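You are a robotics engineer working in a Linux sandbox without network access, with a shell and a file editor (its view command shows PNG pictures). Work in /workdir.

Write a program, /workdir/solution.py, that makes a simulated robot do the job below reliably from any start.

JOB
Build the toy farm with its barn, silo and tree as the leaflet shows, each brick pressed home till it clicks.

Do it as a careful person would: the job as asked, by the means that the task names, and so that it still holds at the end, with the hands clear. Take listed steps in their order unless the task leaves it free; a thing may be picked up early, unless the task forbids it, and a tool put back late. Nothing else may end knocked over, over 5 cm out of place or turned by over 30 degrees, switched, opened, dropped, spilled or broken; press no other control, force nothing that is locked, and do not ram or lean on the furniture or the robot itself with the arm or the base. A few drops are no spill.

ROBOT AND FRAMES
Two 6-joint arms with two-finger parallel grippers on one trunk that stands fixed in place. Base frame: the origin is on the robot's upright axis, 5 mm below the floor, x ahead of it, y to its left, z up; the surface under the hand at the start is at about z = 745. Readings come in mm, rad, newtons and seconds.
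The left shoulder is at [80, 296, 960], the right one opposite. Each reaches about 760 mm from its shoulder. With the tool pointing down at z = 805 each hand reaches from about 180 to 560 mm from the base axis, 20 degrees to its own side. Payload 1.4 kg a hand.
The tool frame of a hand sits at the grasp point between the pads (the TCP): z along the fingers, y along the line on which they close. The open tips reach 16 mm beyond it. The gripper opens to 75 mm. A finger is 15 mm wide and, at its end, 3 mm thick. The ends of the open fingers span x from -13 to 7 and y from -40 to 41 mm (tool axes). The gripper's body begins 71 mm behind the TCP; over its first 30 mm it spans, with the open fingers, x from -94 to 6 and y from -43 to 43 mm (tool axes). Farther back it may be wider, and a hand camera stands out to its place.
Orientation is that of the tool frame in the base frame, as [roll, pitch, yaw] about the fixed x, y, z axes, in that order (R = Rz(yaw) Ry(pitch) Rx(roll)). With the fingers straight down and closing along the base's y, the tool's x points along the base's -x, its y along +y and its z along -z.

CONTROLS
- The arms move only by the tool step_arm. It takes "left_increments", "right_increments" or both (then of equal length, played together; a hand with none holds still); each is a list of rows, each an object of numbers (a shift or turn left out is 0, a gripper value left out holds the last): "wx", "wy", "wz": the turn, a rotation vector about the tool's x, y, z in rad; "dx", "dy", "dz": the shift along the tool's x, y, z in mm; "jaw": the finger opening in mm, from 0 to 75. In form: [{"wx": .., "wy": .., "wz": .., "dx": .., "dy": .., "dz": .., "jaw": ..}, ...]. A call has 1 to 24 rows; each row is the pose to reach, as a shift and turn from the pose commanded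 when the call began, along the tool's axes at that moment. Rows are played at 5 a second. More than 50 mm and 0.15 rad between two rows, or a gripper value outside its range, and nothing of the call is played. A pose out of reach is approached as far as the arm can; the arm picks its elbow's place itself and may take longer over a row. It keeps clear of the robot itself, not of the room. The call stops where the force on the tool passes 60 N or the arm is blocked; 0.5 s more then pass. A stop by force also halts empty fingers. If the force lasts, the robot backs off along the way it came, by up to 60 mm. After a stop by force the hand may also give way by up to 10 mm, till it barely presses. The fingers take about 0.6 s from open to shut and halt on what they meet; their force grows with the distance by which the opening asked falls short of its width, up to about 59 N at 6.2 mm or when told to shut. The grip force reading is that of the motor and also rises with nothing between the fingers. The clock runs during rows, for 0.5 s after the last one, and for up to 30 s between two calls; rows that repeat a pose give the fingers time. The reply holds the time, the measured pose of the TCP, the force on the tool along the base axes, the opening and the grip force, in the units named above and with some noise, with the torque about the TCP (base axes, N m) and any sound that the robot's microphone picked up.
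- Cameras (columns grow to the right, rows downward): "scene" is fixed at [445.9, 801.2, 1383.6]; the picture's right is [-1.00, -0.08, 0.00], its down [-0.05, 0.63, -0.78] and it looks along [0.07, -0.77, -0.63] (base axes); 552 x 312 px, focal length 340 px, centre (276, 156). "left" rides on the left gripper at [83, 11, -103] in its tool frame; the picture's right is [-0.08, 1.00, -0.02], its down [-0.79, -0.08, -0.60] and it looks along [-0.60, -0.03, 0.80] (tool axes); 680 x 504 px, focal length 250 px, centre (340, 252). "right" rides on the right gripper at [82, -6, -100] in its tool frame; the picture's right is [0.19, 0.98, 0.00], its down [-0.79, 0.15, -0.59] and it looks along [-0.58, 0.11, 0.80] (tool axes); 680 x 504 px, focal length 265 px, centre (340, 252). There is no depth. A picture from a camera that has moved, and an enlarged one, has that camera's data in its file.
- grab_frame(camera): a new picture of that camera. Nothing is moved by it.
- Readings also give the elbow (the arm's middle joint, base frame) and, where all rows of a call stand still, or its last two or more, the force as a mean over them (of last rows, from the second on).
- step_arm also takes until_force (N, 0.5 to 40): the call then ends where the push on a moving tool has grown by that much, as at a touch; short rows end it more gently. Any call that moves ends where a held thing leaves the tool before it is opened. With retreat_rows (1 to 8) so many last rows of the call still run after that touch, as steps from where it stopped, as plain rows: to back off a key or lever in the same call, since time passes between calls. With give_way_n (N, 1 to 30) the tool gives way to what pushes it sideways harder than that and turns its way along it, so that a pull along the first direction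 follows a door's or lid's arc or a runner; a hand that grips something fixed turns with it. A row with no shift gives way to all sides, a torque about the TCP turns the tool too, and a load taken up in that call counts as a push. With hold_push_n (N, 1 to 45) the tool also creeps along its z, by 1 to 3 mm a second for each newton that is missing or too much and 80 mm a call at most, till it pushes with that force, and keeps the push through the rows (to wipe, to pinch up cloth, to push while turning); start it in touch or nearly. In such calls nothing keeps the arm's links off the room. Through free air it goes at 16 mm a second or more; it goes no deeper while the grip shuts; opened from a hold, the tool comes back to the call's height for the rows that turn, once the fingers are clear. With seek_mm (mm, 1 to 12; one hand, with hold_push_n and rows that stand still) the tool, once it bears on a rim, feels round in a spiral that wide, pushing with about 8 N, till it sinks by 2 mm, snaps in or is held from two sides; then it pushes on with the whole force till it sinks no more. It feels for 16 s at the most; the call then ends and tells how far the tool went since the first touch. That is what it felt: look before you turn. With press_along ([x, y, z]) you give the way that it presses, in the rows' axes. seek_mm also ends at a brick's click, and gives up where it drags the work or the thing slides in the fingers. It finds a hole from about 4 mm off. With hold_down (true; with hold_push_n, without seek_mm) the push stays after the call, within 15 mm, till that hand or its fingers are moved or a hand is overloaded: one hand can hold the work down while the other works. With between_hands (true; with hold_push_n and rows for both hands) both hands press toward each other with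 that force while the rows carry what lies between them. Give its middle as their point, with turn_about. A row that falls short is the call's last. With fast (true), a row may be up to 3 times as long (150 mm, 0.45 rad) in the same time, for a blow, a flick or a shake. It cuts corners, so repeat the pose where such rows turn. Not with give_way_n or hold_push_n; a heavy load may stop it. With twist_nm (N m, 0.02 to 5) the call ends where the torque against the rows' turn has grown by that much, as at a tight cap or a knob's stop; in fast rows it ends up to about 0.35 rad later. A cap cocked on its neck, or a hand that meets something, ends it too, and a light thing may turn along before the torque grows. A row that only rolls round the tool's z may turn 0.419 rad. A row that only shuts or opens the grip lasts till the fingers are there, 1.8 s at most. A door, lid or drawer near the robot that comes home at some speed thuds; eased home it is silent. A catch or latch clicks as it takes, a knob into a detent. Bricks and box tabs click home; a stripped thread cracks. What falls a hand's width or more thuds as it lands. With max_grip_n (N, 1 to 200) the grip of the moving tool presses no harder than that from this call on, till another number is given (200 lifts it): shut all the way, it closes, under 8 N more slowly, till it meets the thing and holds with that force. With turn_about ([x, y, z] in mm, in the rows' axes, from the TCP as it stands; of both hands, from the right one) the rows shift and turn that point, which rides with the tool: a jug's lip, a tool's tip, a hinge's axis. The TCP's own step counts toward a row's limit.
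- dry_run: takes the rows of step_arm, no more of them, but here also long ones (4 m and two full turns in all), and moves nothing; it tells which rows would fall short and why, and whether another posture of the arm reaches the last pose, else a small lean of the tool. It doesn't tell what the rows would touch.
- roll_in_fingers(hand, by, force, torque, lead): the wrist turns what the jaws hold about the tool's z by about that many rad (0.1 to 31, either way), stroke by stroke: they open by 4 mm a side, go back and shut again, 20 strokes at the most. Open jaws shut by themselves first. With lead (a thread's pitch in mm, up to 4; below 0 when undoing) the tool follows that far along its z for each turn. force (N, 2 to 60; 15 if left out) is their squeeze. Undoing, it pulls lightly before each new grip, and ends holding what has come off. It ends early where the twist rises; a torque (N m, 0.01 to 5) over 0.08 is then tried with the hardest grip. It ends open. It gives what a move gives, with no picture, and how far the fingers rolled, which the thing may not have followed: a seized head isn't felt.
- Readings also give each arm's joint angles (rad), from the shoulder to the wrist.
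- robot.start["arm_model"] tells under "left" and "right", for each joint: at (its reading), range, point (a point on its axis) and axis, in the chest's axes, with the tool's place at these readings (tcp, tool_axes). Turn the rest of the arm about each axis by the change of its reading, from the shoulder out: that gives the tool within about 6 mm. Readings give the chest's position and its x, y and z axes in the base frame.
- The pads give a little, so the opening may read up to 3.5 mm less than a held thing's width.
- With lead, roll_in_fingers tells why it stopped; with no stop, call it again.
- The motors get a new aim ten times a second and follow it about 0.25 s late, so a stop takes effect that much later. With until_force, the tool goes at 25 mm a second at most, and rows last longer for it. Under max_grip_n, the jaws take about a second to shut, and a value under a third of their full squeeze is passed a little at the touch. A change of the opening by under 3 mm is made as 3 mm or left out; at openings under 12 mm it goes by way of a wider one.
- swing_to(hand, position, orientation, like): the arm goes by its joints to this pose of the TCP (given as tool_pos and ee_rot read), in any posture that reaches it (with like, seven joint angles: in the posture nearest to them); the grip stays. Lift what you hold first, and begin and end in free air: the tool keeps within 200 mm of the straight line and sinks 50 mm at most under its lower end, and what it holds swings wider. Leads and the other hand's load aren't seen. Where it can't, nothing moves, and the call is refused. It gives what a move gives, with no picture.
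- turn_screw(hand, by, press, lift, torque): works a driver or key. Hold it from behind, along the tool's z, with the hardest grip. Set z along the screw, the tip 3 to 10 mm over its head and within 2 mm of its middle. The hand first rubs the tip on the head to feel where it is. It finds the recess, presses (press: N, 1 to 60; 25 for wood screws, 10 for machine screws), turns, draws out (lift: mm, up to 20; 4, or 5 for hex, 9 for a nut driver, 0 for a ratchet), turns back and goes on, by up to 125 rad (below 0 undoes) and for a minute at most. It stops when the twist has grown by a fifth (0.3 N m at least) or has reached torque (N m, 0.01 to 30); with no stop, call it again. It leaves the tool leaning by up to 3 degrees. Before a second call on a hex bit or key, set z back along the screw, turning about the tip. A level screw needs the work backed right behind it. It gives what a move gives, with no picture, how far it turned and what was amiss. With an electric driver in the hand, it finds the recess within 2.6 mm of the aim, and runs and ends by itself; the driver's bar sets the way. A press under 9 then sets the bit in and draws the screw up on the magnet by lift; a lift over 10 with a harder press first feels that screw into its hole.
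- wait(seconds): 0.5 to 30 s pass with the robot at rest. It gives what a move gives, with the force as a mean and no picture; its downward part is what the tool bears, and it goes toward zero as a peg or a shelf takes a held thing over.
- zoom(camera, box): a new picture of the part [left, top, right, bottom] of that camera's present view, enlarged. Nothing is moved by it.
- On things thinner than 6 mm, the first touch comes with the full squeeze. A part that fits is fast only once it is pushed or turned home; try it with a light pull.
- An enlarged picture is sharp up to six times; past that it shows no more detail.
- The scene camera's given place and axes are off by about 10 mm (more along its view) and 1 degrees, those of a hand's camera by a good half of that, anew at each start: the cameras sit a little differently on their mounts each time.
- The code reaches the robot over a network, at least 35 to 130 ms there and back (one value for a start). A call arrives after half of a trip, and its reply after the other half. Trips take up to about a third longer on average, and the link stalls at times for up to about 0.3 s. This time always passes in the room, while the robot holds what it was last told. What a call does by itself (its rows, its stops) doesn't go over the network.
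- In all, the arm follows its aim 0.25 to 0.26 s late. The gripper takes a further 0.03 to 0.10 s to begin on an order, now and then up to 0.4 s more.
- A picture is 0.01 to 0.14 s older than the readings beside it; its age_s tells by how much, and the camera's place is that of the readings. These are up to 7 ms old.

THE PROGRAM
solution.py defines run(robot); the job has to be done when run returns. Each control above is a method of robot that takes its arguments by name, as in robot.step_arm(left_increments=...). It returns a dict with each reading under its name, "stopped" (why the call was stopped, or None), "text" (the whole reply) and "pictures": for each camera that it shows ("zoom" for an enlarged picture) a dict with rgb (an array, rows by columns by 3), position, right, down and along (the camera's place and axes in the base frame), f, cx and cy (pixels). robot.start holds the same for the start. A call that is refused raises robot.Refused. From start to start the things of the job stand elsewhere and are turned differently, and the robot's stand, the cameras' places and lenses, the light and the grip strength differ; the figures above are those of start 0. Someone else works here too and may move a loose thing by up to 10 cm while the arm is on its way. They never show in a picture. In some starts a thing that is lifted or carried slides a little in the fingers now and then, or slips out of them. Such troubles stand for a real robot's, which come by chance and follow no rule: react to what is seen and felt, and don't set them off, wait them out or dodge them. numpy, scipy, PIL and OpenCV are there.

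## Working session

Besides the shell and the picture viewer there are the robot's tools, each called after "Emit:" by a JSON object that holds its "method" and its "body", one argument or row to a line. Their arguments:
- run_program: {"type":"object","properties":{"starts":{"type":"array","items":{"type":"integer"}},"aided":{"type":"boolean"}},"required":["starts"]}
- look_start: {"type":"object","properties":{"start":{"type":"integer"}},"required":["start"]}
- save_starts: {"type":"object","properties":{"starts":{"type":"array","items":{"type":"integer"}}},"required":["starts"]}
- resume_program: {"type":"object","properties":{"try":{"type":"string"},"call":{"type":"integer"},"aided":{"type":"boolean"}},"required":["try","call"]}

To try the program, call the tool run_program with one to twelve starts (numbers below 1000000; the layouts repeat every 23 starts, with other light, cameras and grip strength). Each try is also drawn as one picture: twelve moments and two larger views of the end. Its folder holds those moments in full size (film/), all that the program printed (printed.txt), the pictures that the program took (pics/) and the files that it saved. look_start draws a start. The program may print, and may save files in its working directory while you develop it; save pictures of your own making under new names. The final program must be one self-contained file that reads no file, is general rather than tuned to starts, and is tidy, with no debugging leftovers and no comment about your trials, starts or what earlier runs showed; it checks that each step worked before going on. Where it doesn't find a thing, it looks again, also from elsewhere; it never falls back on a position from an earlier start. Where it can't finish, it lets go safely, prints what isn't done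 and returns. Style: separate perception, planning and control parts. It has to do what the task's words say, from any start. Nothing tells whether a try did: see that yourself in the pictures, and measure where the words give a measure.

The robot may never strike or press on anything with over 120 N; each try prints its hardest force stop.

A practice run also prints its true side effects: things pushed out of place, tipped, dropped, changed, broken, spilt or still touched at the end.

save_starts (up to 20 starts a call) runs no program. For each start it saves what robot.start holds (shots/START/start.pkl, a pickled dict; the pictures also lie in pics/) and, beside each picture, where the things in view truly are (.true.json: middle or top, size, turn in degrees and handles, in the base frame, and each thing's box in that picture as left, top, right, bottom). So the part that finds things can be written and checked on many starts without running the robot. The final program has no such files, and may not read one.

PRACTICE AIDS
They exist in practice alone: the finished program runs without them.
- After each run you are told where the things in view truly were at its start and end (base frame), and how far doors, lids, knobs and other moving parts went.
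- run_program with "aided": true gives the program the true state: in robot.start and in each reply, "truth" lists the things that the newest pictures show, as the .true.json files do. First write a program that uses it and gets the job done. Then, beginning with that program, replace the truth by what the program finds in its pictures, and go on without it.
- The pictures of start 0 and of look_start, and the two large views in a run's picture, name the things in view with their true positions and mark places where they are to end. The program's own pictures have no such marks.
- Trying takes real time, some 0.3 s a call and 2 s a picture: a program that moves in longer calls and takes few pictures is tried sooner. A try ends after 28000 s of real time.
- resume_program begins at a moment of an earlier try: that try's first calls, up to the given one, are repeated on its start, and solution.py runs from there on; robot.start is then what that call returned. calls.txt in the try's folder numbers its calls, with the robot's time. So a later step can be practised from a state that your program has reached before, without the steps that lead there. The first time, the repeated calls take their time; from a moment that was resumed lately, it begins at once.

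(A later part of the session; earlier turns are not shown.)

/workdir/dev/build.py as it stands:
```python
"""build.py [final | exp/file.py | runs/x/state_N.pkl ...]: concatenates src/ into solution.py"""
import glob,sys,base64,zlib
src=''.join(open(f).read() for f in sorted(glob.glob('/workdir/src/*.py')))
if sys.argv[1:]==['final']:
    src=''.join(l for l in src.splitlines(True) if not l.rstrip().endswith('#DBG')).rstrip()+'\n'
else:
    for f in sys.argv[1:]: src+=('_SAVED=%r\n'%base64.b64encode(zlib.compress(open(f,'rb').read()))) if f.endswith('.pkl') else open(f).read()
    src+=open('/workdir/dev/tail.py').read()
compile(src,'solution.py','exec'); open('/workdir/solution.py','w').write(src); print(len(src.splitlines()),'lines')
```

Emit:
{"method": "run_program", "body": {
  "starts": [245,247,248,249,250,251,252,253,254,255,269,285]
}}

```text
start 245: the program ran to its end; ended at 1159 s after 904 calls; force stops 0; side effects: none; picture: runs/053_start245/film.png
truly, at the start (base frame, mm): beige base plate middle [533.0, 53.0, 753.0], turned 174.0 degrees; red two-by-three brick middle [554.0, 173.0, 760.0], turned 2.0 degrees; red two-by-three brick middle [378.0, 173.0, 760.0], turned 138.0 degrees; yellow two-by-two brick middle [373.0, 99.0, 760.0], turned 88.0 degrees; red two-by-three brick middle [531.0, -187.0, 760.0], turned 45.0 degrees; red two-by-three brick middle [640.0, -164.0, 760.0], turned 128.0 degrees; white three-by-six building plate middle [663.0, 106.0, 753.0], turned 78.0 degrees; red two-by-three brick middle [387.0, -264.0, 760.0], turned -62.0 degrees; grey two-by-three sloped brick middle [378.0, 283.0, 760.0], turned -170.0 degrees; grey two-by-three sloped brick middle [360.0, -38.0, 760.0], turned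 147.0 degrees; grey two-by-three sloped brick middle [496.0, -72.0, 760.0], turned -179.0 degrees; grey two-by-three sloped brick middle [410.0, 424.0, 760.0], turned 166.0 degrees; white two-by-three building tile middle [565.0, 554.0, 751.0], turned 36.0 degrees; blue round brick middle [304.0, 141.0, 760.0], turned -123.0 degrees; white round brick middle [676.0, 204.0, 760.0], turned 145.0 degrees; blue round brick middle [618.0, 435.0, 760.0], turned 77.0 degrees
truly, at the end (base frame, mm): beige base plate middle [409.0, 66.0, 753.0], turned 175.0 degrees; red two-by-three brick middle [412.0, 89.0, 766.0], turned -95.0 degrees; red two-by-three brick middle [348.0, 95.0, 766.0], turned 85.0 degrees; yellow two-by-two brick middle [381.0, 100.0, 766.0], turned 175.0 degrees; red two-by-three brick middle [348.0, 95.0, 785.0], turned 85.0 degrees; red two-by-three brick middle [380.0, 92.0, 811.0], turned -95.0 degrees; white three-by-six building plate middle [380.0, 92.0, 798.0], turned 175.0 degrees; red two-by-three brick middle [412.0, 89.0, 785.0], turned 85.0 degrees; grey two-by-three sloped brick middle [412.0, 89.0, 811.0], turned -5.0 degrees; grey two-by-three sloped brick middle [348.0, 95.0, 811.0], turned 175.0 degrees; grey two-by-three sloped brick middle [396.0, 91.0, 830.0], turned -5.0 degrees; grey two-by-three sloped brick middle [364.0, 94.0, 830.0], turned 175.0 degrees; white two-by-three building tile middle [380.0, 92.0, 841.0], turned -95.0 degrees; blue round brick middle [476.0, 91.0, 766.0], turned -95.0 degrees; white round brick middle [476.0, 91.0, 824.0], turned 175.0 degrees; blue round brick middle [476.0, 91.0, 805.0], turned -5.0 degrees
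The farm is built.

start 247: the program ran to its end; ended at 1287 s after 976 calls; force stops 0; side effects: none; picture: runs/053_start247/film.png
truly, at the start (base frame, mm): beige base plate middle [542.0, 104.0, 748.0], turned -72.0 degrees; red two-by-three brick middle [443.0, -148.0, 754.0], turned -29.0 degrees; red two-by-three brick middle [457.0, -351.0, 754.0], turned -128.0 degrees; yellow two-by-two brick middle [615.0, 234.0, 754.0], turned 151.0 degrees; red two-by-three brick middle [402.0, -253.0, 754.0], turned 93.0 degrees; red two-by-three brick middle [630.0, -52.0, 754.0], turned -20.0 degrees; white three-by-six building plate middle [405.0, 318.0, 748.0], turned -17.0 degrees; red two-by-three brick middle [649.0, -278.0, 754.0], turned -149.0 degrees; grey two-by-three sloped brick middle [430.0, -4.0, 754.0], turned 51.0 degrees; grey two-by-three sloped brick middle [659.0, 10.0, 754.0], turned -16.0 degrees; grey two-by-three sloped brick middle [478.0, -241.0, 754.0], turned -11.0 degrees; grey two-by-three sloped brick middle [700.0, 454.0, 754.0], turned -8.0 degrees; white two-by-three building tile middle [378.0, 488.0, 746.0], turned -129.0 degrees; blue round brick middle [407.0, 385.0, 754.0], turned -4.0 degrees; white round brick middle [497.0, 375.0, 754.0], turned 40.0 degrees; blue round brick middle [604.0, 527.0, 754.0], turned 68.0 degrees
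truly, at the end (base frame, mm): beige base plate middle [457.0, 152.0, 748.0], turned -72.0 degrees; red two-by-three brick middle [480.0, 159.0, 761.0], turned 18.0 degrees; red two-by-three brick middle [460.0, 220.0, 780.0], turned -162.0 degrees; yellow two-by-two brick middle [478.0, 192.0, 761.0], turned 108.0 degrees; red two-by-three brick middle [460.0, 220.0, 761.0], turned -162.0 degrees; red two-by-three brick middle [470.0, 190.0, 805.0], turned 18.0 degrees; white three-by-six building plate middle [470.0, 190.0, 793.0], turned -72.0 degrees; red two-by-three brick middle [480.0, 159.0, 780.0], turned -162.0 degrees; grey two-by-three sloped brick middle [461.0, 220.0, 805.0], turned 108.0 degrees; grey two-by-three sloped brick middle [475.0, 175.0, 825.0], turned -72.0 degrees; grey two-by-three sloped brick middle [480.0, 159.0, 805.0], turned -72.0 degrees; grey two-by-three sloped brick middle [465.0, 205.0, 825.0], turned 108.0 degrees; white two-by-three building tile middle [470.0, 190.0, 835.0], turned -162.0 degrees; blue round brick middle [507.0, 101.0, 761.0], turned -72.0 degrees; white round brick middle [507.0, 101.0, 780.0], turned 18.0 degrees; blue round brick middle [507.0, 101.0, 799.0], turned 18.0 degrees
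The farm is built.

start 248: the program ran to its end; ended at 1115 s after 867 calls; force stops 0; side effects: none; picture: runs/053_start248/film.png
truly, at the start (base frame, mm): beige base plate middle [412.0, 127.0, 738.0], turned 17.0 degrees; red two-by-three brick middle [242.0, 414.0, 744.0], turned -64.0 degrees; red two-by-three brick middle [506.0, -79.0, 744.0], turned 108.0 degrees; yellow two-by-two brick middle [565.0, -35.0, 744.0], turned 11.0 degrees; red two-by-three brick middle [452.0, -210.0, 744.0], turned -90.0 degrees; red two-by-three brick middle [327.0, 508.0, 744.0], turned 89.0 degrees; white three-by-six building plate middle [329.0, 326.0, 738.0], turned 24.0 degrees; red two-by-three brick middle [603.0, 171.0, 744.0], turned -136.0 degrees; grey two-by-three sloped brick middle [462.0, -139.0, 744.0], turned 106.0 degrees; grey two-by-three sloped brick middle [351.0, -84.0, 744.0], turned 37.0 degrees; grey two-by-three sloped brick middle [375.0, -166.0, 744.0], turned 158.0 degrees; grey two-by-three sloped brick middle [412.0, 548.0, 744.0], turned 17.0 degrees; white two-by-three building tile middle [447.0, 275.0, 736.0], turned -90.0 degrees; blue round brick middle [640.0, -7.0, 744.0], turned 23.0 degrees; white round brick middle [389.0, 267.0, 744.0], turned 170.0 degrees; blue round brick middle [479.0, 475.0, 744.0], turned 74.0 degrees
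truly, at the end (base frame, mm): beige base plate middle [409.0, 128.0, 738.0], turned 18.0 degrees; red two-by-three brick middle [447.0, 114.0, 795.0], turned 108.0 degrees; red two-by-three brick middle [417.0, 105.0, 750.0], turned 108.0 degrees; yellow two-by-two brick middle [450.0, 107.0, 750.0], turned 18.0 degrees; red two-by-three brick middle [417.0, 105.0, 770.0], turned -72.0 degrees; red two-by-three brick middle [478.0, 124.0, 750.0], turned 108.0 degrees; white three-by-six building plate middle [447.0, 115.0, 782.0], turned 18.0 degrees; red two-by-three brick middle [478.0, 124.0, 770.0], turned -72.0 degrees; grey two-by-three sloped brick middle [432.0, 110.0, 815.0], turned -162.0 degrees; grey two-by-three sloped brick middle [417.0, 105.0, 795.0], turned -162.0 degrees; grey two-by-three sloped brick middle [462.0, 119.0, 814.0], turned 18.0 degrees; grey two-by-three sloped brick middle [478.0, 124.0, 795.0], turned 18.0 degrees; white two-by-three building tile middle [447.0, 114.0, 825.0], turned -72.0 degrees; blue round brick middle [358.0, 78.0, 789.0], turned 18.0 degrees; white round brick middle [358.0, 78.0, 770.0], turned 108.0 degrees; blue round brick middle [358.0, 78.0, 750.0], turned 18.0 degrees
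The farm is built.

start 249: the program ran to its end; ended at 1153 s after 872 calls; force stops 0; side effects: none; picture: runs/053_start249/film.png
truly, at the start (base frame, mm): beige base plate middle [418.0, 108.0, 749.0], turned -94.0 degrees; red two-by-three brick middle [529.0, -98.0, 756.0], turned -102.0 degrees; red two-by-three brick middle [372.0, 358.0, 756.0], turned -158.0 degrees; yellow two-by-two brick middle [458.0, -154.0, 756.0], turned 21.0 degrees; red two-by-three brick middle [291.0, -256.0, 756.0], turned -66.0 degrees; red two-by-three brick middle [577.0, 226.0, 756.0], turned 101.0 degrees; white three-by-six building plate middle [464.0, 458.0, 749.0], turned 95.0 degrees; red two-by-three brick middle [367.0, -255.0, 756.0], turned -178.0 degrees; grey two-by-three sloped brick middle [324.0, 584.0, 756.0], turned 120.0 degrees; grey two-by-three sloped brick middle [565.0, 121.0, 756.0], turned -127.0 degrees; grey two-by-three sloped brick middle [392.0, 285.0, 756.0], turned 3.0 degrees; grey two-by-three sloped brick middle [309.0, -9.0, 756.0], turned -131.0 degrees; white two-by-three building tile middle [323.0, 227.0, 747.0], turned -68.0 degrees; blue round brick middle [409.0, -28.0, 756.0], turned -47.0 degrees; white round brick middle [418.0, -301.0, 756.0], turned 136.0 degrees; blue round brick middle [626.0, -292.0, 756.0], turned -39.0 degrees
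truly, at the end (base frame, mm): beige base plate middle [416.0, 108.0, 749.0], turned -94.0 degrees; red two-by-three brick middle [440.0, 107.0, 781.0], turned -4.0 degrees; red two-by-three brick middle [444.0, 171.0, 762.0], turned 176.0 degrees; yellow two-by-two brick middle [450.0, 138.0, 762.0], turned -4.0 degrees; red two-by-three brick middle [444.0, 171.0, 781.0], turned 176.0 degrees; red two-by-three brick middle [440.0, 107.0, 762.0], turned -4.0 degrees; white three-by-six building plate middle [442.0, 139.0, 794.0], turned -94.0 degrees; red two-by-three brick middle [442.0, 139.0, 807.0], turned 176.0 degrees; grey two-by-three sloped brick middle [443.0, 155.0, 826.0], turned 86.0 degrees; grey two-by-three sloped brick middle [441.0, 123.0, 826.0], turned -94.0 degrees; grey two-by-three sloped brick middle [440.0, 107.0, 807.0], turned -94.0 degrees; grey two-by-three sloped brick middle [444.0, 171.0, 807.0], turned 86.0 degrees; white two-by-three building tile middle [442.0, 139.0, 837.0], turned -4.0 degrees; blue round brick middle [444.0, 42.0, 762.0], turned -94.0 degrees; white round brick middle [444.0, 42.0, 820.0], turned 176.0 degrees; blue round brick middle [444.0, 42.0, 801.0], turned -4.0 degrees
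The farm is built.

start 250: the program ran to its end; ended at 1153 s after 896 calls; force stops 0; side effects: none; picture: runs/053_start250/film.png
truly, at the start (base frame, mm): beige base plate middle [454.0, 151.0, 749.0], turned 9.0 degrees; red two-by-three brick middle [405.0, 602.0, 755.0], turned -136.0 degrees; red two-by-three brick middle [627.0, 172.0, 755.0], turned -27.0 degrees; yellow two-by-two brick middle [446.0, -338.0, 755.0], turned -76.0 degrees; red two-by-three brick middle [605.0, 347.0, 755.0], turned -177.0 degrees; red two-by-three brick middle [429.0, 457.0, 755.0], turned 2.0 degrees; white three-by-six building plate middle [760.0, 457.0, 749.0], turned -39.0 degrees; red two-by-three brick middle [378.0, -96.0, 755.0], turned -34.0 degrees; grey two-by-three sloped brick middle [455.0, 32.0, 755.0], turned -55.0 degrees; grey two-by-three sloped brick middle [571.0, 498.0, 755.0], turned 67.0 degrees; grey two-by-three sloped brick middle [373.0, -164.0, 755.0], turned 9.0 degrees; grey two-by-three sloped brick middle [557.0, -178.0, 755.0], turned -18.0 degrees; white two-by-three building tile middle [712.0, 278.0, 747.0], turned 6.0 degrees; blue round brick middle [451.0, -32.0, 755.0], turned 159.0 degrees; white round brick middle [743.0, 367.0, 755.0], turned 41.0 degrees; blue round brick middle [630.0, -45.0, 755.0], turned -78.0 degrees
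truly, at the end (base frame, mm): beige base plate middle [449.0, 150.0, 749.0], turned 10.0 degrees; red two-by-three brick middle [516.0, 137.0, 781.0], turned 100.0 degrees; red two-by-three brick middle [484.0, 131.0, 807.0], turned 100.0 degrees; yellow two-by-two brick middle [486.0, 124.0, 762.0], turned 100.0 degrees; red two-by-three brick middle [453.0, 126.0, 781.0], turned 100.0 degrees; red two-by-three brick middle [516.0, 137.0, 762.0], turned -80.0 degrees; white three-by-six building plate middle [484.0, 131.0, 794.0], turned 10.0 degrees; red two-by-three brick middle [453.0, 126.0, 762.0], turned 100.0 degrees; grey two-by-three sloped brick middle [516.0, 137.0, 806.0], turned 10.0 degrees; grey two-by-three sloped brick middle [500.0, 134.0, 826.0], turned 10.0 degrees; grey two-by-three sloped brick middle [453.0, 126.0, 806.0], turned -170.0 degrees; grey two-by-three sloped brick middle [469.0, 129.0, 826.0], turned -170.0 degrees; white two-by-three building tile middle [484.0, 131.0, 836.0], turned -80.0 degrees; blue round brick middle [391.0, 108.0, 762.0], turned 100.0 degrees; white round brick middle [391.0, 107.0, 819.0], turned 10.0 degrees; blue round brick middle [391.0, 107.0, 800.0], turned 10.0 degrees
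The farm is built.

start 251: the program ran to its end; ended at 939 s after 727 calls; force stops 0; side effects: none; picture: runs/053_start251/film.png
truly, at the start (base frame, mm): beige base plate middle [409.0, -100.0, 745.0], turned 124.0 degrees; red two-by-three brick middle [331.0, -432.0, 751.0], turned 139.0 degrees; red two-by-three brick middle [532.0, -529.0, 751.0], turned -75.0 degrees; yellow two-by-two brick middle [448.0, 388.0, 751.0], turned -18.0 degrees; red two-by-three brick middle [319.0, 122.0, 751.0], turned -23.0 degrees; red two-by-three brick middle [379.0, 235.0, 751.0], turned -18.0 degrees; white three-by-six building plate middle [551.0, 396.0, 745.0], turned -161.0 degrees; red two-by-three brick middle [583.0, 327.0, 751.0], turned -161.0 degrees; grey two-by-three sloped brick middle [501.0, 184.0, 751.0], turned -60.0 degrees; grey two-by-three sloped brick middle [472.0, -389.0, 751.0], turned -163.0 degrees; grey two-by-three sloped brick middle [594.0, -83.0, 751.0], turned -160.0 degrees; grey two-by-three sloped brick middle [400.0, -454.0, 751.0], turned -19.0 degrees; white two-by-three building tile middle [330.0, 305.0, 743.0], turned -128.0 degrees; blue round brick middle [497.0, -292.0, 751.0], turned -102.0 degrees; white round brick middle [409.0, -271.0, 751.0], turned -123.0 degrees; blue round brick middle [307.0, -214.0, 751.0], turned 104.0 degrees
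truly, at the end (base frame, mm): beige base plate middle [405.0, -100.0, 745.0], turned 123.0 degrees; red two-by-three brick middle [390.0, -33.0, 758.0], turned -147.0 degrees; red two-by-three brick middle [425.0, -87.0, 777.0], turned 33.0 degrees; yellow two-by-two brick middle [414.0, -56.0, 758.0], turned -57.0 degrees; red two-by-three brick middle [425.0, -87.0, 758.0], turned -147.0 degrees; red two-by-three brick middle [390.0, -33.0, 777.0], turned -147.0 degrees; white three-by-six building plate middle [408.0, -60.0, 790.0], turned 123.0 degrees; red two-by-three brick middle [408.0, -60.0, 803.0], turned -147.0 degrees; grey two-by-three sloped brick middle [416.0, -73.0, 822.0], turned -57.0 degrees; grey two-by-three sloped brick middle [390.0, -33.0, 803.0], turned 123.0 degrees; grey two-by-three sloped brick middle [399.0, -47.0, 822.0], turned 123.0 degrees; grey two-by-three sloped brick middle [425.0, -87.0, 803.0], turned -57.0 degrees; white two-by-three building tile middle [408.0, -60.0, 832.0], turned -147.0 degrees; blue round brick middle [467.0, -136.0, 796.0], turned -147.0 degrees; white round brick middle [467.0, -136.0, 777.0], turned -147.0 degrees; blue round brick middle [467.0, -136.0, 758.0], turned 33.0 degrees
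The farm is built.

start 252: the program ran to its end; ended at 1085 s after 893 calls; force stops 0; side effects: none; picture: runs/053_start252/film.png
truly, at the start (base frame, mm): beige base plate middle [545.0, 112.0, 752.0], turned -11.0 degrees; red two-by-three brick middle [477.0, 551.0, 758.0], turned -76.0 degrees; red two-by-three brick middle [373.0, 351.0, 758.0], turned 20.0 degrees; yellow two-by-two brick middle [336.0, -257.0, 758.0], turned -7.0 degrees; red two-by-three brick middle [587.0, -230.0, 758.0], turned 27.0 degrees; red two-by-three brick middle [352.0, 185.0, 758.0], turned 132.0 degrees; white three-by-six building plate middle [476.0, 251.0, 752.0], turned 165.0 degrees; red two-by-three brick middle [574.0, 227.0, 758.0], turned 154.0 degrees; grey two-by-three sloped brick middle [488.0, -328.0, 758.0], turned 153.0 degrees; grey two-by-three sloped brick middle [541.0, 480.0, 758.0], turned 72.0 degrees; grey two-by-three sloped brick middle [562.0, -131.0, 758.0], turned 103.0 degrees; grey two-by-three sloped brick middle [476.0, -147.0, 758.0], turned -12.0 degrees; white two-by-three building tile middle [429.0, 440.0, 750.0], turned -119.0 degrees; blue round brick middle [334.0, 132.0, 758.0], turned 47.0 degrees; white round brick middle [660.0, 407.0, 758.0], turned -95.0 degrees; blue round brick middle [538.0, 362.0, 758.0], turned 61.0 degrees
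truly, at the end (base frame, mm): beige base plate middle [459.0, 120.0, 752.0], turned -11.0 degrees; red two-by-three brick middle [464.0, 144.0, 784.0], turned -101.0 degrees; red two-by-three brick middle [464.0, 144.0, 765.0], turned 79.0 degrees; red two-by-three brick middle [432.0, 150.0, 810.0], turned 78.0 degrees; red two-by-three brick middle [401.0, 156.0, 765.0], turned 78.0 degrees; white three-by-six building plate middle [432.0, 150.0, 797.0], turned 168.0 degrees; red two-by-three brick middle [401.0, 156.0, 784.0], turned 79.0 degrees; grey two-by-three sloped brick middle [401.0, 156.0, 810.0], turned 168.0 degrees; grey two-by-three sloped brick middle [464.0, 144.0, 810.0], turned -12.0 degrees; grey two-by-three sloped brick middle [448.0, 147.0, 829.0], turned -12.0 degrees; grey two-by-three sloped brick middle [417.0, 153.0, 829.0], turned 168.0 degrees; white two-by-three building tile middle [433.0, 150.0, 840.0], turned -102.0 degrees; blue round brick middle [528.0, 139.0, 803.0], turned 168.0 degrees; white round brick middle [528.0, 139.0, 822.0], turned -102.0 degrees; blue round brick middle [528.0, 139.0, 765.0], turned -11.0 degrees; white round brick middle [528.0, 139.0, 784.0], turned 79.0 degrees
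The farm is built.

start 253: the program ran to its end; ended at 1312 s after 1011 calls; force stops 0; side effects: none; picture: runs/053_start253/film.png
truly, at the start (base frame, mm): beige base plate middle [435.0, -43.0, 750.0], turned -92.0 degrees; red two-by-three brick middle [489.0, -287.0, 757.0], turned -50.0 degrees; red two-by-three brick middle [353.0, -398.0, 757.0], turned -148.0 degrees; yellow two-by-two brick middle [393.0, -178.0, 757.0], turned 121.0 degrees; red two-by-three brick middle [484.0, -177.0, 757.0], turned 43.0 degrees; red two-by-three brick middle [614.0, -202.0, 757.0], turned 136.0 degrees; white three-by-six building plate middle [528.0, 210.0, 750.0], turned 0.0 degrees; red two-by-three brick middle [621.0, -115.0, 757.0], turned -136.0 degrees; grey two-by-three sloped brick middle [501.0, 304.0, 757.0], turned 111.0 degrees; grey two-by-three sloped brick middle [326.0, -87.0, 757.0], turned 111.0 degrees; grey two-by-three sloped brick middle [402.0, -236.0, 757.0], turned 100.0 degrees; grey two-by-three sloped brick middle [454.0, 408.0, 757.0], turned 43.0 degrees; white two-by-three building tile middle [699.0, 388.0, 748.0], turned 171.0 degrees; blue round brick middle [470.0, 139.0, 757.0], turned 130.0 degrees; white round brick middle [625.0, -352.0, 757.0], turned -2.0 degrees; blue round brick middle [532.0, -470.0, 757.0], turned -38.0 degrees
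truly, at the end (base frame, mm): beige base plate middle [432.0, -41.0, 750.0], turned -92.0 degrees; red two-by-three brick middle [456.0, -42.0, 763.0], turned -2.0 degrees; red two-by-three brick middle [458.0, 22.0, 782.0], turned 178.0 degrees; yellow two-by-two brick middle [465.0, -10.0, 763.0], turned 178.0 degrees; red two-by-three brick middle [458.0, 22.0, 763.0], turned -2.0 degrees; red two-by-three brick middle [456.0, -42.0, 782.0], turned 178.0 degrees; white three-by-six building plate middle [457.0, -10.0, 795.0], turned -92.0 degrees; red two-by-three brick middle [457.0, -10.0, 808.0], turned 178.0 degrees; grey two-by-three sloped brick middle [458.0, 6.0, 827.0], turned 88.0 degrees; grey two-by-three sloped brick middle [459.0, 22.0, 808.0], turned 88.0 degrees; grey two-by-three sloped brick middle [456.0, -42.0, 808.0], turned -92.0 degrees; grey two-by-three sloped brick middle [457.0, -26.0, 827.0], turned -92.0 degrees; white two-by-three building tile middle [457.0, -10.0, 838.0], turned 178.0 degrees; blue round brick middle [462.0, -106.0, 801.0], turned 88.0 degrees; white round brick middle [462.0, -106.0, 782.0], turned -2.0 degrees; blue round brick middle [462.0, -106.0, 763.0], turned -2.0 degrees
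The farm is built.

start 254: the program ran to its end; ended at 1174 s after 873 calls; force stops 0; side effects: none; picture: runs/053_start254/film.png
truly, at the start (base frame, mm): beige base plate middle [494.0, -114.0, 749.0], turned -65.0 degrees; red two-by-three brick middle [466.0, -401.0, 755.0], turned -61.0 degrees; red two-by-three brick middle [498.0, 335.0, 755.0], turned -112.0 degrees; yellow two-by-two brick middle [320.0, -175.0, 755.0], turned -127.0 degrees; red two-by-three brick middle [671.0, 124.0, 755.0], turned -145.0 degrees; red two-by-three brick middle [606.0, 86.0, 755.0], turned -138.0 degrees; white three-by-six building plate middle [677.0, 347.0, 749.0], turned 138.0 degrees; red two-by-three brick middle [371.0, -398.0, 755.0], turned 178.0 degrees; grey two-by-three sloped brick middle [526.0, -488.0, 755.0], turned -117.0 degrees; grey two-by-three sloped brick middle [535.0, 136.0, 755.0], turned -8.0 degrees; grey two-by-three sloped brick middle [500.0, -250.0, 755.0], turned 3.0 degrees; grey two-by-three sloped brick middle [768.0, 222.0, 755.0], turned 34.0 degrees; white two-by-three building tile middle [392.0, 66.0, 747.0], turned -35.0 degrees; blue round brick middle [284.0, -529.0, 755.0], turned -139.0 degrees; white round brick middle [333.0, -244.0, 755.0], turned 143.0 degrees; blue round brick middle [551.0, -300.0, 755.0], turned -171.0 degrees
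truly, at the end (base frame, mm): beige base plate middle [443.0, -137.0, 749.0], turned -66.0 degrees; red two-by-three brick middle [465.0, -128.0, 762.0], turned 24.0 degrees; red two-by-three brick middle [439.0, -69.0, 781.0], turned -156.0 degrees; yellow two-by-two brick middle [460.0, -95.0, 762.0], turned -66.0 degrees; red two-by-three brick middle [452.0, -98.0, 807.0], turned -156.0 degrees; red two-by-three brick middle [465.0, -128.0, 781.0], turned -156.0 degrees; white three-by-six building plate middle [452.0, -98.0, 794.0], turned 114.0 degrees; red two-by-three brick middle [439.0, -69.0, 762.0], turned -156.0 degrees; grey two-by-three sloped brick middle [465.0, -128.0, 807.0], turned -66.0 degrees; grey two-by-three sloped brick middle [446.0, -84.0, 826.0], turned 114.0 degrees; grey two-by-three sloped brick middle [439.0, -69.0, 807.0], turned 114.0 degrees; grey two-by-three sloped brick middle [459.0, -113.0, 826.0], turned -66.0 degrees; white two-by-three building tile middle [452.0, -98.0, 837.0], turned 24.0 degrees; blue round brick middle [498.0, -183.0, 800.0], turned -156.0 degrees; white round brick middle [498.0, -183.0, 781.0], turned 114.0 degrees; blue round brick middle [499.0, -183.0, 762.0], turned -156.0 degrees
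The farm is built.

start 255: the program ran to its end; ended at 1222 s after 921 calls; force stops 0; side effects: none; picture: runs/053_start255/film.png
truly, at the start (base frame, mm): beige base plate middle [400.0, -65.0, 736.0], turned -93.0 degrees; red two-by-three brick middle [366.0, 349.0, 742.0], turned -18.0 degrees; red two-by-three brick middle [532.0, -119.0, 742.0], turned 120.0 degrees; yellow two-by-two brick middle [304.0, -387.0, 742.0], turned 93.0 degrees; red two-by-three brick middle [464.0, 166.0, 742.0], turned -11.0 degrees; red two-by-three brick middle [306.0, -312.0, 742.0], turned -19.0 degrees; white three-by-six building plate middle [280.0, -79.0, 736.0], turned -97.0 degrees; red two-by-three brick middle [500.0, -320.0, 742.0], turned -66.0 degrees; grey two-by-three sloped brick middle [451.0, 62.0, 742.0], turned -126.0 degrees; grey two-by-three sloped brick middle [402.0, -201.0, 742.0], turned -109.0 degrees; grey two-by-three sloped brick middle [708.0, 336.0, 742.0], turned 45.0 degrees; grey two-by-three sloped brick middle [506.0, 333.0, 742.0], turned 57.0 degrees; white two-by-three building tile middle [677.0, 399.0, 733.0], turned 119.0 degrees; blue round brick middle [575.0, 14.0, 742.0], turned 26.0 degrees; white round brick middle [387.0, 147.0, 742.0], turned -12.0 degrees; blue round brick middle [305.0, -181.0, 742.0], turned -33.0 degrees
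truly, at the end (base frame, mm): beige base plate middle [395.0, -63.0, 736.0], turned -93.0 degrees; red two-by-three brick middle [421.0, -32.0, 793.0], turned 177.0 degrees; red two-by-three brick middle [423.0, 0.0, 748.0], turned 177.0 degrees; yellow two-by-two brick middle [429.0, -33.0, 748.0], turned -93.0 degrees; red two-by-three brick middle [423.0, 0.0, 768.0], turned -3.0 degrees; red two-by-three brick middle [419.0, -64.0, 768.0], turned -3.0 degrees; white three-by-six building plate middle [421.0, -32.0, 780.0], turned -93.0 degrees; red two-by-three brick middle [419.0, -64.0, 748.0], turned -3.0 degrees; grey two-by-three sloped brick middle [423.0, 0.0, 793.0], turned 87.0 degrees; grey two-by-three sloped brick middle [419.0, -64.0, 793.0], turned -93.0 degrees; grey two-by-three sloped brick middle [420.0, -48.0, 812.0], turned -93.0 degrees; grey two-by-three sloped brick middle [422.0, -16.0, 812.0], turned 87.0 degrees; white two-by-three building tile middle [421.0, -32.0, 823.0], turned -3.0 degrees; blue round brick middle [424.0, -129.0, 787.0], turned -93.0 degrees; white round brick middle [424.0, -129.0, 768.0], turned -3.0 degrees; blue round brick middle [424.0, -129.0, 748.0], turned -93.0 degrees
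The farm is built.

start 269: the program ran to its end; ended at 1468 s after 1063 calls; force stops 0; side effects: none; picture: runs/053_start269/film.png
truly, at the start (base frame, mm): beige base plate middle [506.0, -135.0, 747.0], turned -102.0 degrees; red two-by-three brick middle [517.0, -359.0, 753.0], turned -80.0 degrees; red two-by-three brick middle [379.0, -113.0, 753.0], turned -132.0 degrees; yellow two-by-two brick middle [475.0, -256.0, 753.0], turned 145.0 degrees; red two-by-three brick middle [535.0, 231.0, 753.0], turned 38.0 degrees; red two-by-three brick middle [474.0, 311.0, 753.0], turned 148.0 degrees; white three-by-six building plate middle [673.0, 197.0, 747.0], turned 70.0 degrees; red two-by-three brick middle [359.0, 53.0, 753.0], turned -88.0 degrees; grey two-by-three sloped brick middle [304.0, -167.0, 753.0], turned -137.0 degrees; grey two-by-three sloped brick middle [453.0, -434.0, 753.0], turned -1.0 degrees; grey two-by-three sloped brick middle [355.0, 208.0, 753.0], turned 13.0 degrees; grey two-by-three sloped brick middle [374.0, -335.0, 753.0], turned 133.0 degrees; white two-by-three building tile middle [519.0, 119.0, 744.0], turned -87.0 degrees; blue round brick middle [275.0, -486.0, 753.0], turned -31.0 degrees; white round brick middle [604.0, 352.0, 753.0], turned -35.0 degrees; blue round brick middle [288.0, -75.0, 753.0], turned 171.0 degrees
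truly, at the end (base frame, mm): beige base plate middle [447.0, -138.0, 747.0], turned -102.0 degrees; red two-by-three brick middle [471.0, -143.0, 759.0], turned -12.0 degrees; red two-by-three brick middle [484.0, -81.0, 759.0], turned 168.0 degrees; yellow two-by-two brick middle [485.0, -114.0, 759.0], turned 168.0 degrees; red two-by-three brick middle [477.0, -112.0, 804.0], turned 168.0 degrees; red two-by-three brick middle [471.0, -143.0, 779.0], turned -12.0 degrees; white three-by-six building plate middle [477.0, -112.0, 791.0], turned -102.0 degrees; red two-by-three brick middle [484.0, -81.0, 779.0], turned 168.0 degrees; grey two-by-three sloped brick middle [481.0, -96.0, 823.0], turned 78.0 degrees; grey two-by-three sloped brick middle [484.0, -81.0, 804.0], turned 78.0 degrees; grey two-by-three sloped brick middle [474.0, -128.0, 823.0], turned -102.0 degrees; grey two-by-three sloped brick middle [471.0, -143.0, 804.0], turned -102.0 degrees; white two-by-three building tile middle [477.0, -112.0, 834.0], turned 168.0 degrees; blue round brick middle [465.0, -208.0, 798.0], turned -12.0 degrees; white round brick middle [465.0, -208.0, 817.0], turned 168.0 degrees; blue round brick middle [465.0, -208.0, 759.0], turned 78.0 degrees
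The farm is built.

start 285: the program ran to its end; ended at 1124 s after 847 calls; force stops 0; side effects: none; picture: runs/053_start285/film.png
truly, at the start (base frame, mm): beige base plate middle [520.0, 88.0, 751.0], turned -160.0 degrees; red two-by-three brick middle [424.0, -47.0, 758.0], turned 142.0 degrees; red two-by-three brick middle [568.0, 452.0, 758.0], turned 48.0 degrees; yellow two-by-two brick middle [445.0, 379.0, 758.0], turned 141.0 degrees; red two-by-three brick middle [370.0, 472.0, 758.0], turned 41.0 degrees; red two-by-three brick middle [343.0, 97.0, 758.0], turned 150.0 degrees; white three-by-six building plate middle [276.0, 574.0, 751.0], turned -154.0 degrees; red two-by-three brick middle [443.0, 268.0, 758.0], turned -122.0 degrees; grey two-by-three sloped brick middle [513.0, -167.0, 758.0], turned 124.0 degrees; grey two-by-three sloped brick middle [551.0, -38.0, 758.0], turned -68.0 degrees; grey two-by-three sloped brick middle [630.0, 141.0, 758.0], turned 41.0 degrees; grey two-by-three sloped brick middle [650.0, -294.0, 758.0], turned -137.0 degrees; white two-by-three building tile middle [496.0, 303.0, 749.0], turned -37.0 degrees; blue round brick middle [390.0, 161.0, 758.0], turned -87.0 degrees; white round brick middle [412.0, -174.0, 758.0], turned -64.0 degrees; blue round brick middle [546.0, 232.0, 758.0], turned -116.0 degrees
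truly, at the end (base frame, mm): beige base plate middle [459.0, 133.0, 751.0], turned -159.0 degrees; red two-by-three brick middle [528.0, 133.0, 784.0], turned 111.0 degrees; red two-by-three brick middle [498.0, 122.0, 809.0], turned 111.0 degrees; yellow two-by-two brick middle [501.0, 114.0, 764.0], turned 111.0 degrees; red two-by-three brick middle [468.0, 111.0, 783.0], turned -69.0 degrees; red two-by-three brick middle [468.0, 111.0, 764.0], turned -69.0 degrees; white three-by-six building plate middle [498.0, 122.0, 796.0], turned -159.0 degrees; red two-by-three brick middle [528.0, 133.0, 764.0], turned 111.0 degrees; grey two-by-three sloped brick middle [528.0, 133.0, 809.0], turned 21.0 degrees; grey two-by-three sloped brick middle [513.0, 128.0, 828.0], turned 21.0 degrees; grey two-by-three sloped brick middle [483.0, 116.0, 828.0], turned -159.0 degrees; grey two-by-three sloped brick middle [468.0, 111.0, 809.0], turned -159.0 degrees; white two-by-three building tile middle [498.0, 122.0, 839.0], turned -69.0 degrees; blue round brick middle [411.0, 80.0, 803.0], turned -69.0 degrees; white round brick middle [411.0, 80.0, 822.0], turned -69.0 degrees; blue round brick middle [411.0, 80.0, 764.0], turned -159.0 degrees
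The farm is built.
```

```bash
cd /workdir && python dev/sum.py '053*' 420 | tee sum_053.txt; wc -l sim_c.txt; grep -E "FAIL|[dpFR]{8,}[|]|Error" sim_c.txt | cut -c1-130
```

```text
053_start245 1159s pS 18 12t 24 xxx24 24d ..46 24<402 red brick is not where it was><406 red brick is not where it was>p 18p 18 24p 18 24t 12 18 12p 18p 18tp 12 18 12t
053_start247 1287s pSp 18 12t<180 red brick is not where it was><184 red brick is not where it was>p 30p x18p 18 .38 24dp x18p 18dp 24dp 18 18t 12 18p 18 18 12tp 12 18 12t
053_start248 1115s <109 GLIMPSE [490.5 587.5 731. ] ['brown round']> 18 12t x18 x18 12 30 18p x18 18p 18 18 18t 12 18d 12 18 18t 18 12 18t
053_start249 1153s  18p x12t 18p 18 18 .38 .T374:24p 18 18 x24p 12 x24t 12 12 12 12 12t 12 12 12t
053_start250 1153s  18p 12t x18 18 18dp .38 x18p 18p 12 18p 18d 18t 12 p 12d  18t 12 12p t
053_start251 939s  12 x12t x12 12  18 12 12 18 12 x12 12t    12p t 12<637 green beam is not where it was><641 green beam is not where it was>p  12t
053_start252 1085s pS 24p 18t x24 x18 18 x.38p 24p 18 24p 24dp 24 24t 18 18 12p <slid 731>12 18t 18 x18 x18t
053_start253 1312s <34 CALIBRATE AGAIN><58 CALIBRATE AGAIN> x18 x12t 18 x18 18 30 x18p x18<507 grey slope is not where it was> x18 12 18d 18t 12 12 <POP752>12d x12p 18t 12d 12 12t
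053_start254 1174s S<101 red brick is not where it was> 24 12t 24 18p 24d ..46 18d 18 24p 18dppp 18 18t 18 12 12 12 18tp 18p 18 18t
053_start255 1222s  12 xt xx12 x12 12 x24 18 18 x12p 12d 12p xx12t  12p 12 <POP750> 12t   xt
053_start269 1468s pS 18 12t 18 x18p 24d<320 MAKE ROOM white plate [594.8 185.8 743.6] ['red brick', 'whi>pdp .38 x24p x24 24p 24p 24p 18t <681 right arm did not get there: stopped in row 24 (right hand):><682 DROPPED blue round [ 468.8 -202.8   52. ] [61.1 31.5 50.   1>p 12 12 18p 18 18t 12 18d 18t
053_start285 1124s pS 12 12t 12 18 12 30p 12 12p 18d x18dp 18 18t    12 <POP685>12tp p 12dp 18t
62 sim_c.txt
```

```bash
cd /workdir && (grep -E "FAIL|[dpFR]{8,}[|]|Error" sim_c.txt | head; wc -l sim_c.txt; pgrep -af dev/sim.py); python dev/build.py final && grep -n "DBG\|SHOW\|CHECK\|pickle\|open(\|imwrite\|truth" solution.py; wc solution.py; python -m py_compile solution.py && echo ok
```

```text
161 sim_c.txt
2798 lines
  2798  17016 140488 solution.py
ok
```

```bash
cd /workdir && tail -3 sim_c.txt; pkill -f dev/sim.py; cp solution.py solution_final_054.py; sleep 1; pgrep -af dev/sim.py
```

```text
178 48s ok Sp|m|p|p|p|||dp|p|dp|dp||||p|p|p||||
179 40s ok ||||||m||||||||d|p|||d|p|
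180 43s ok m|p||p||||p|||p|||||||p||p|
```

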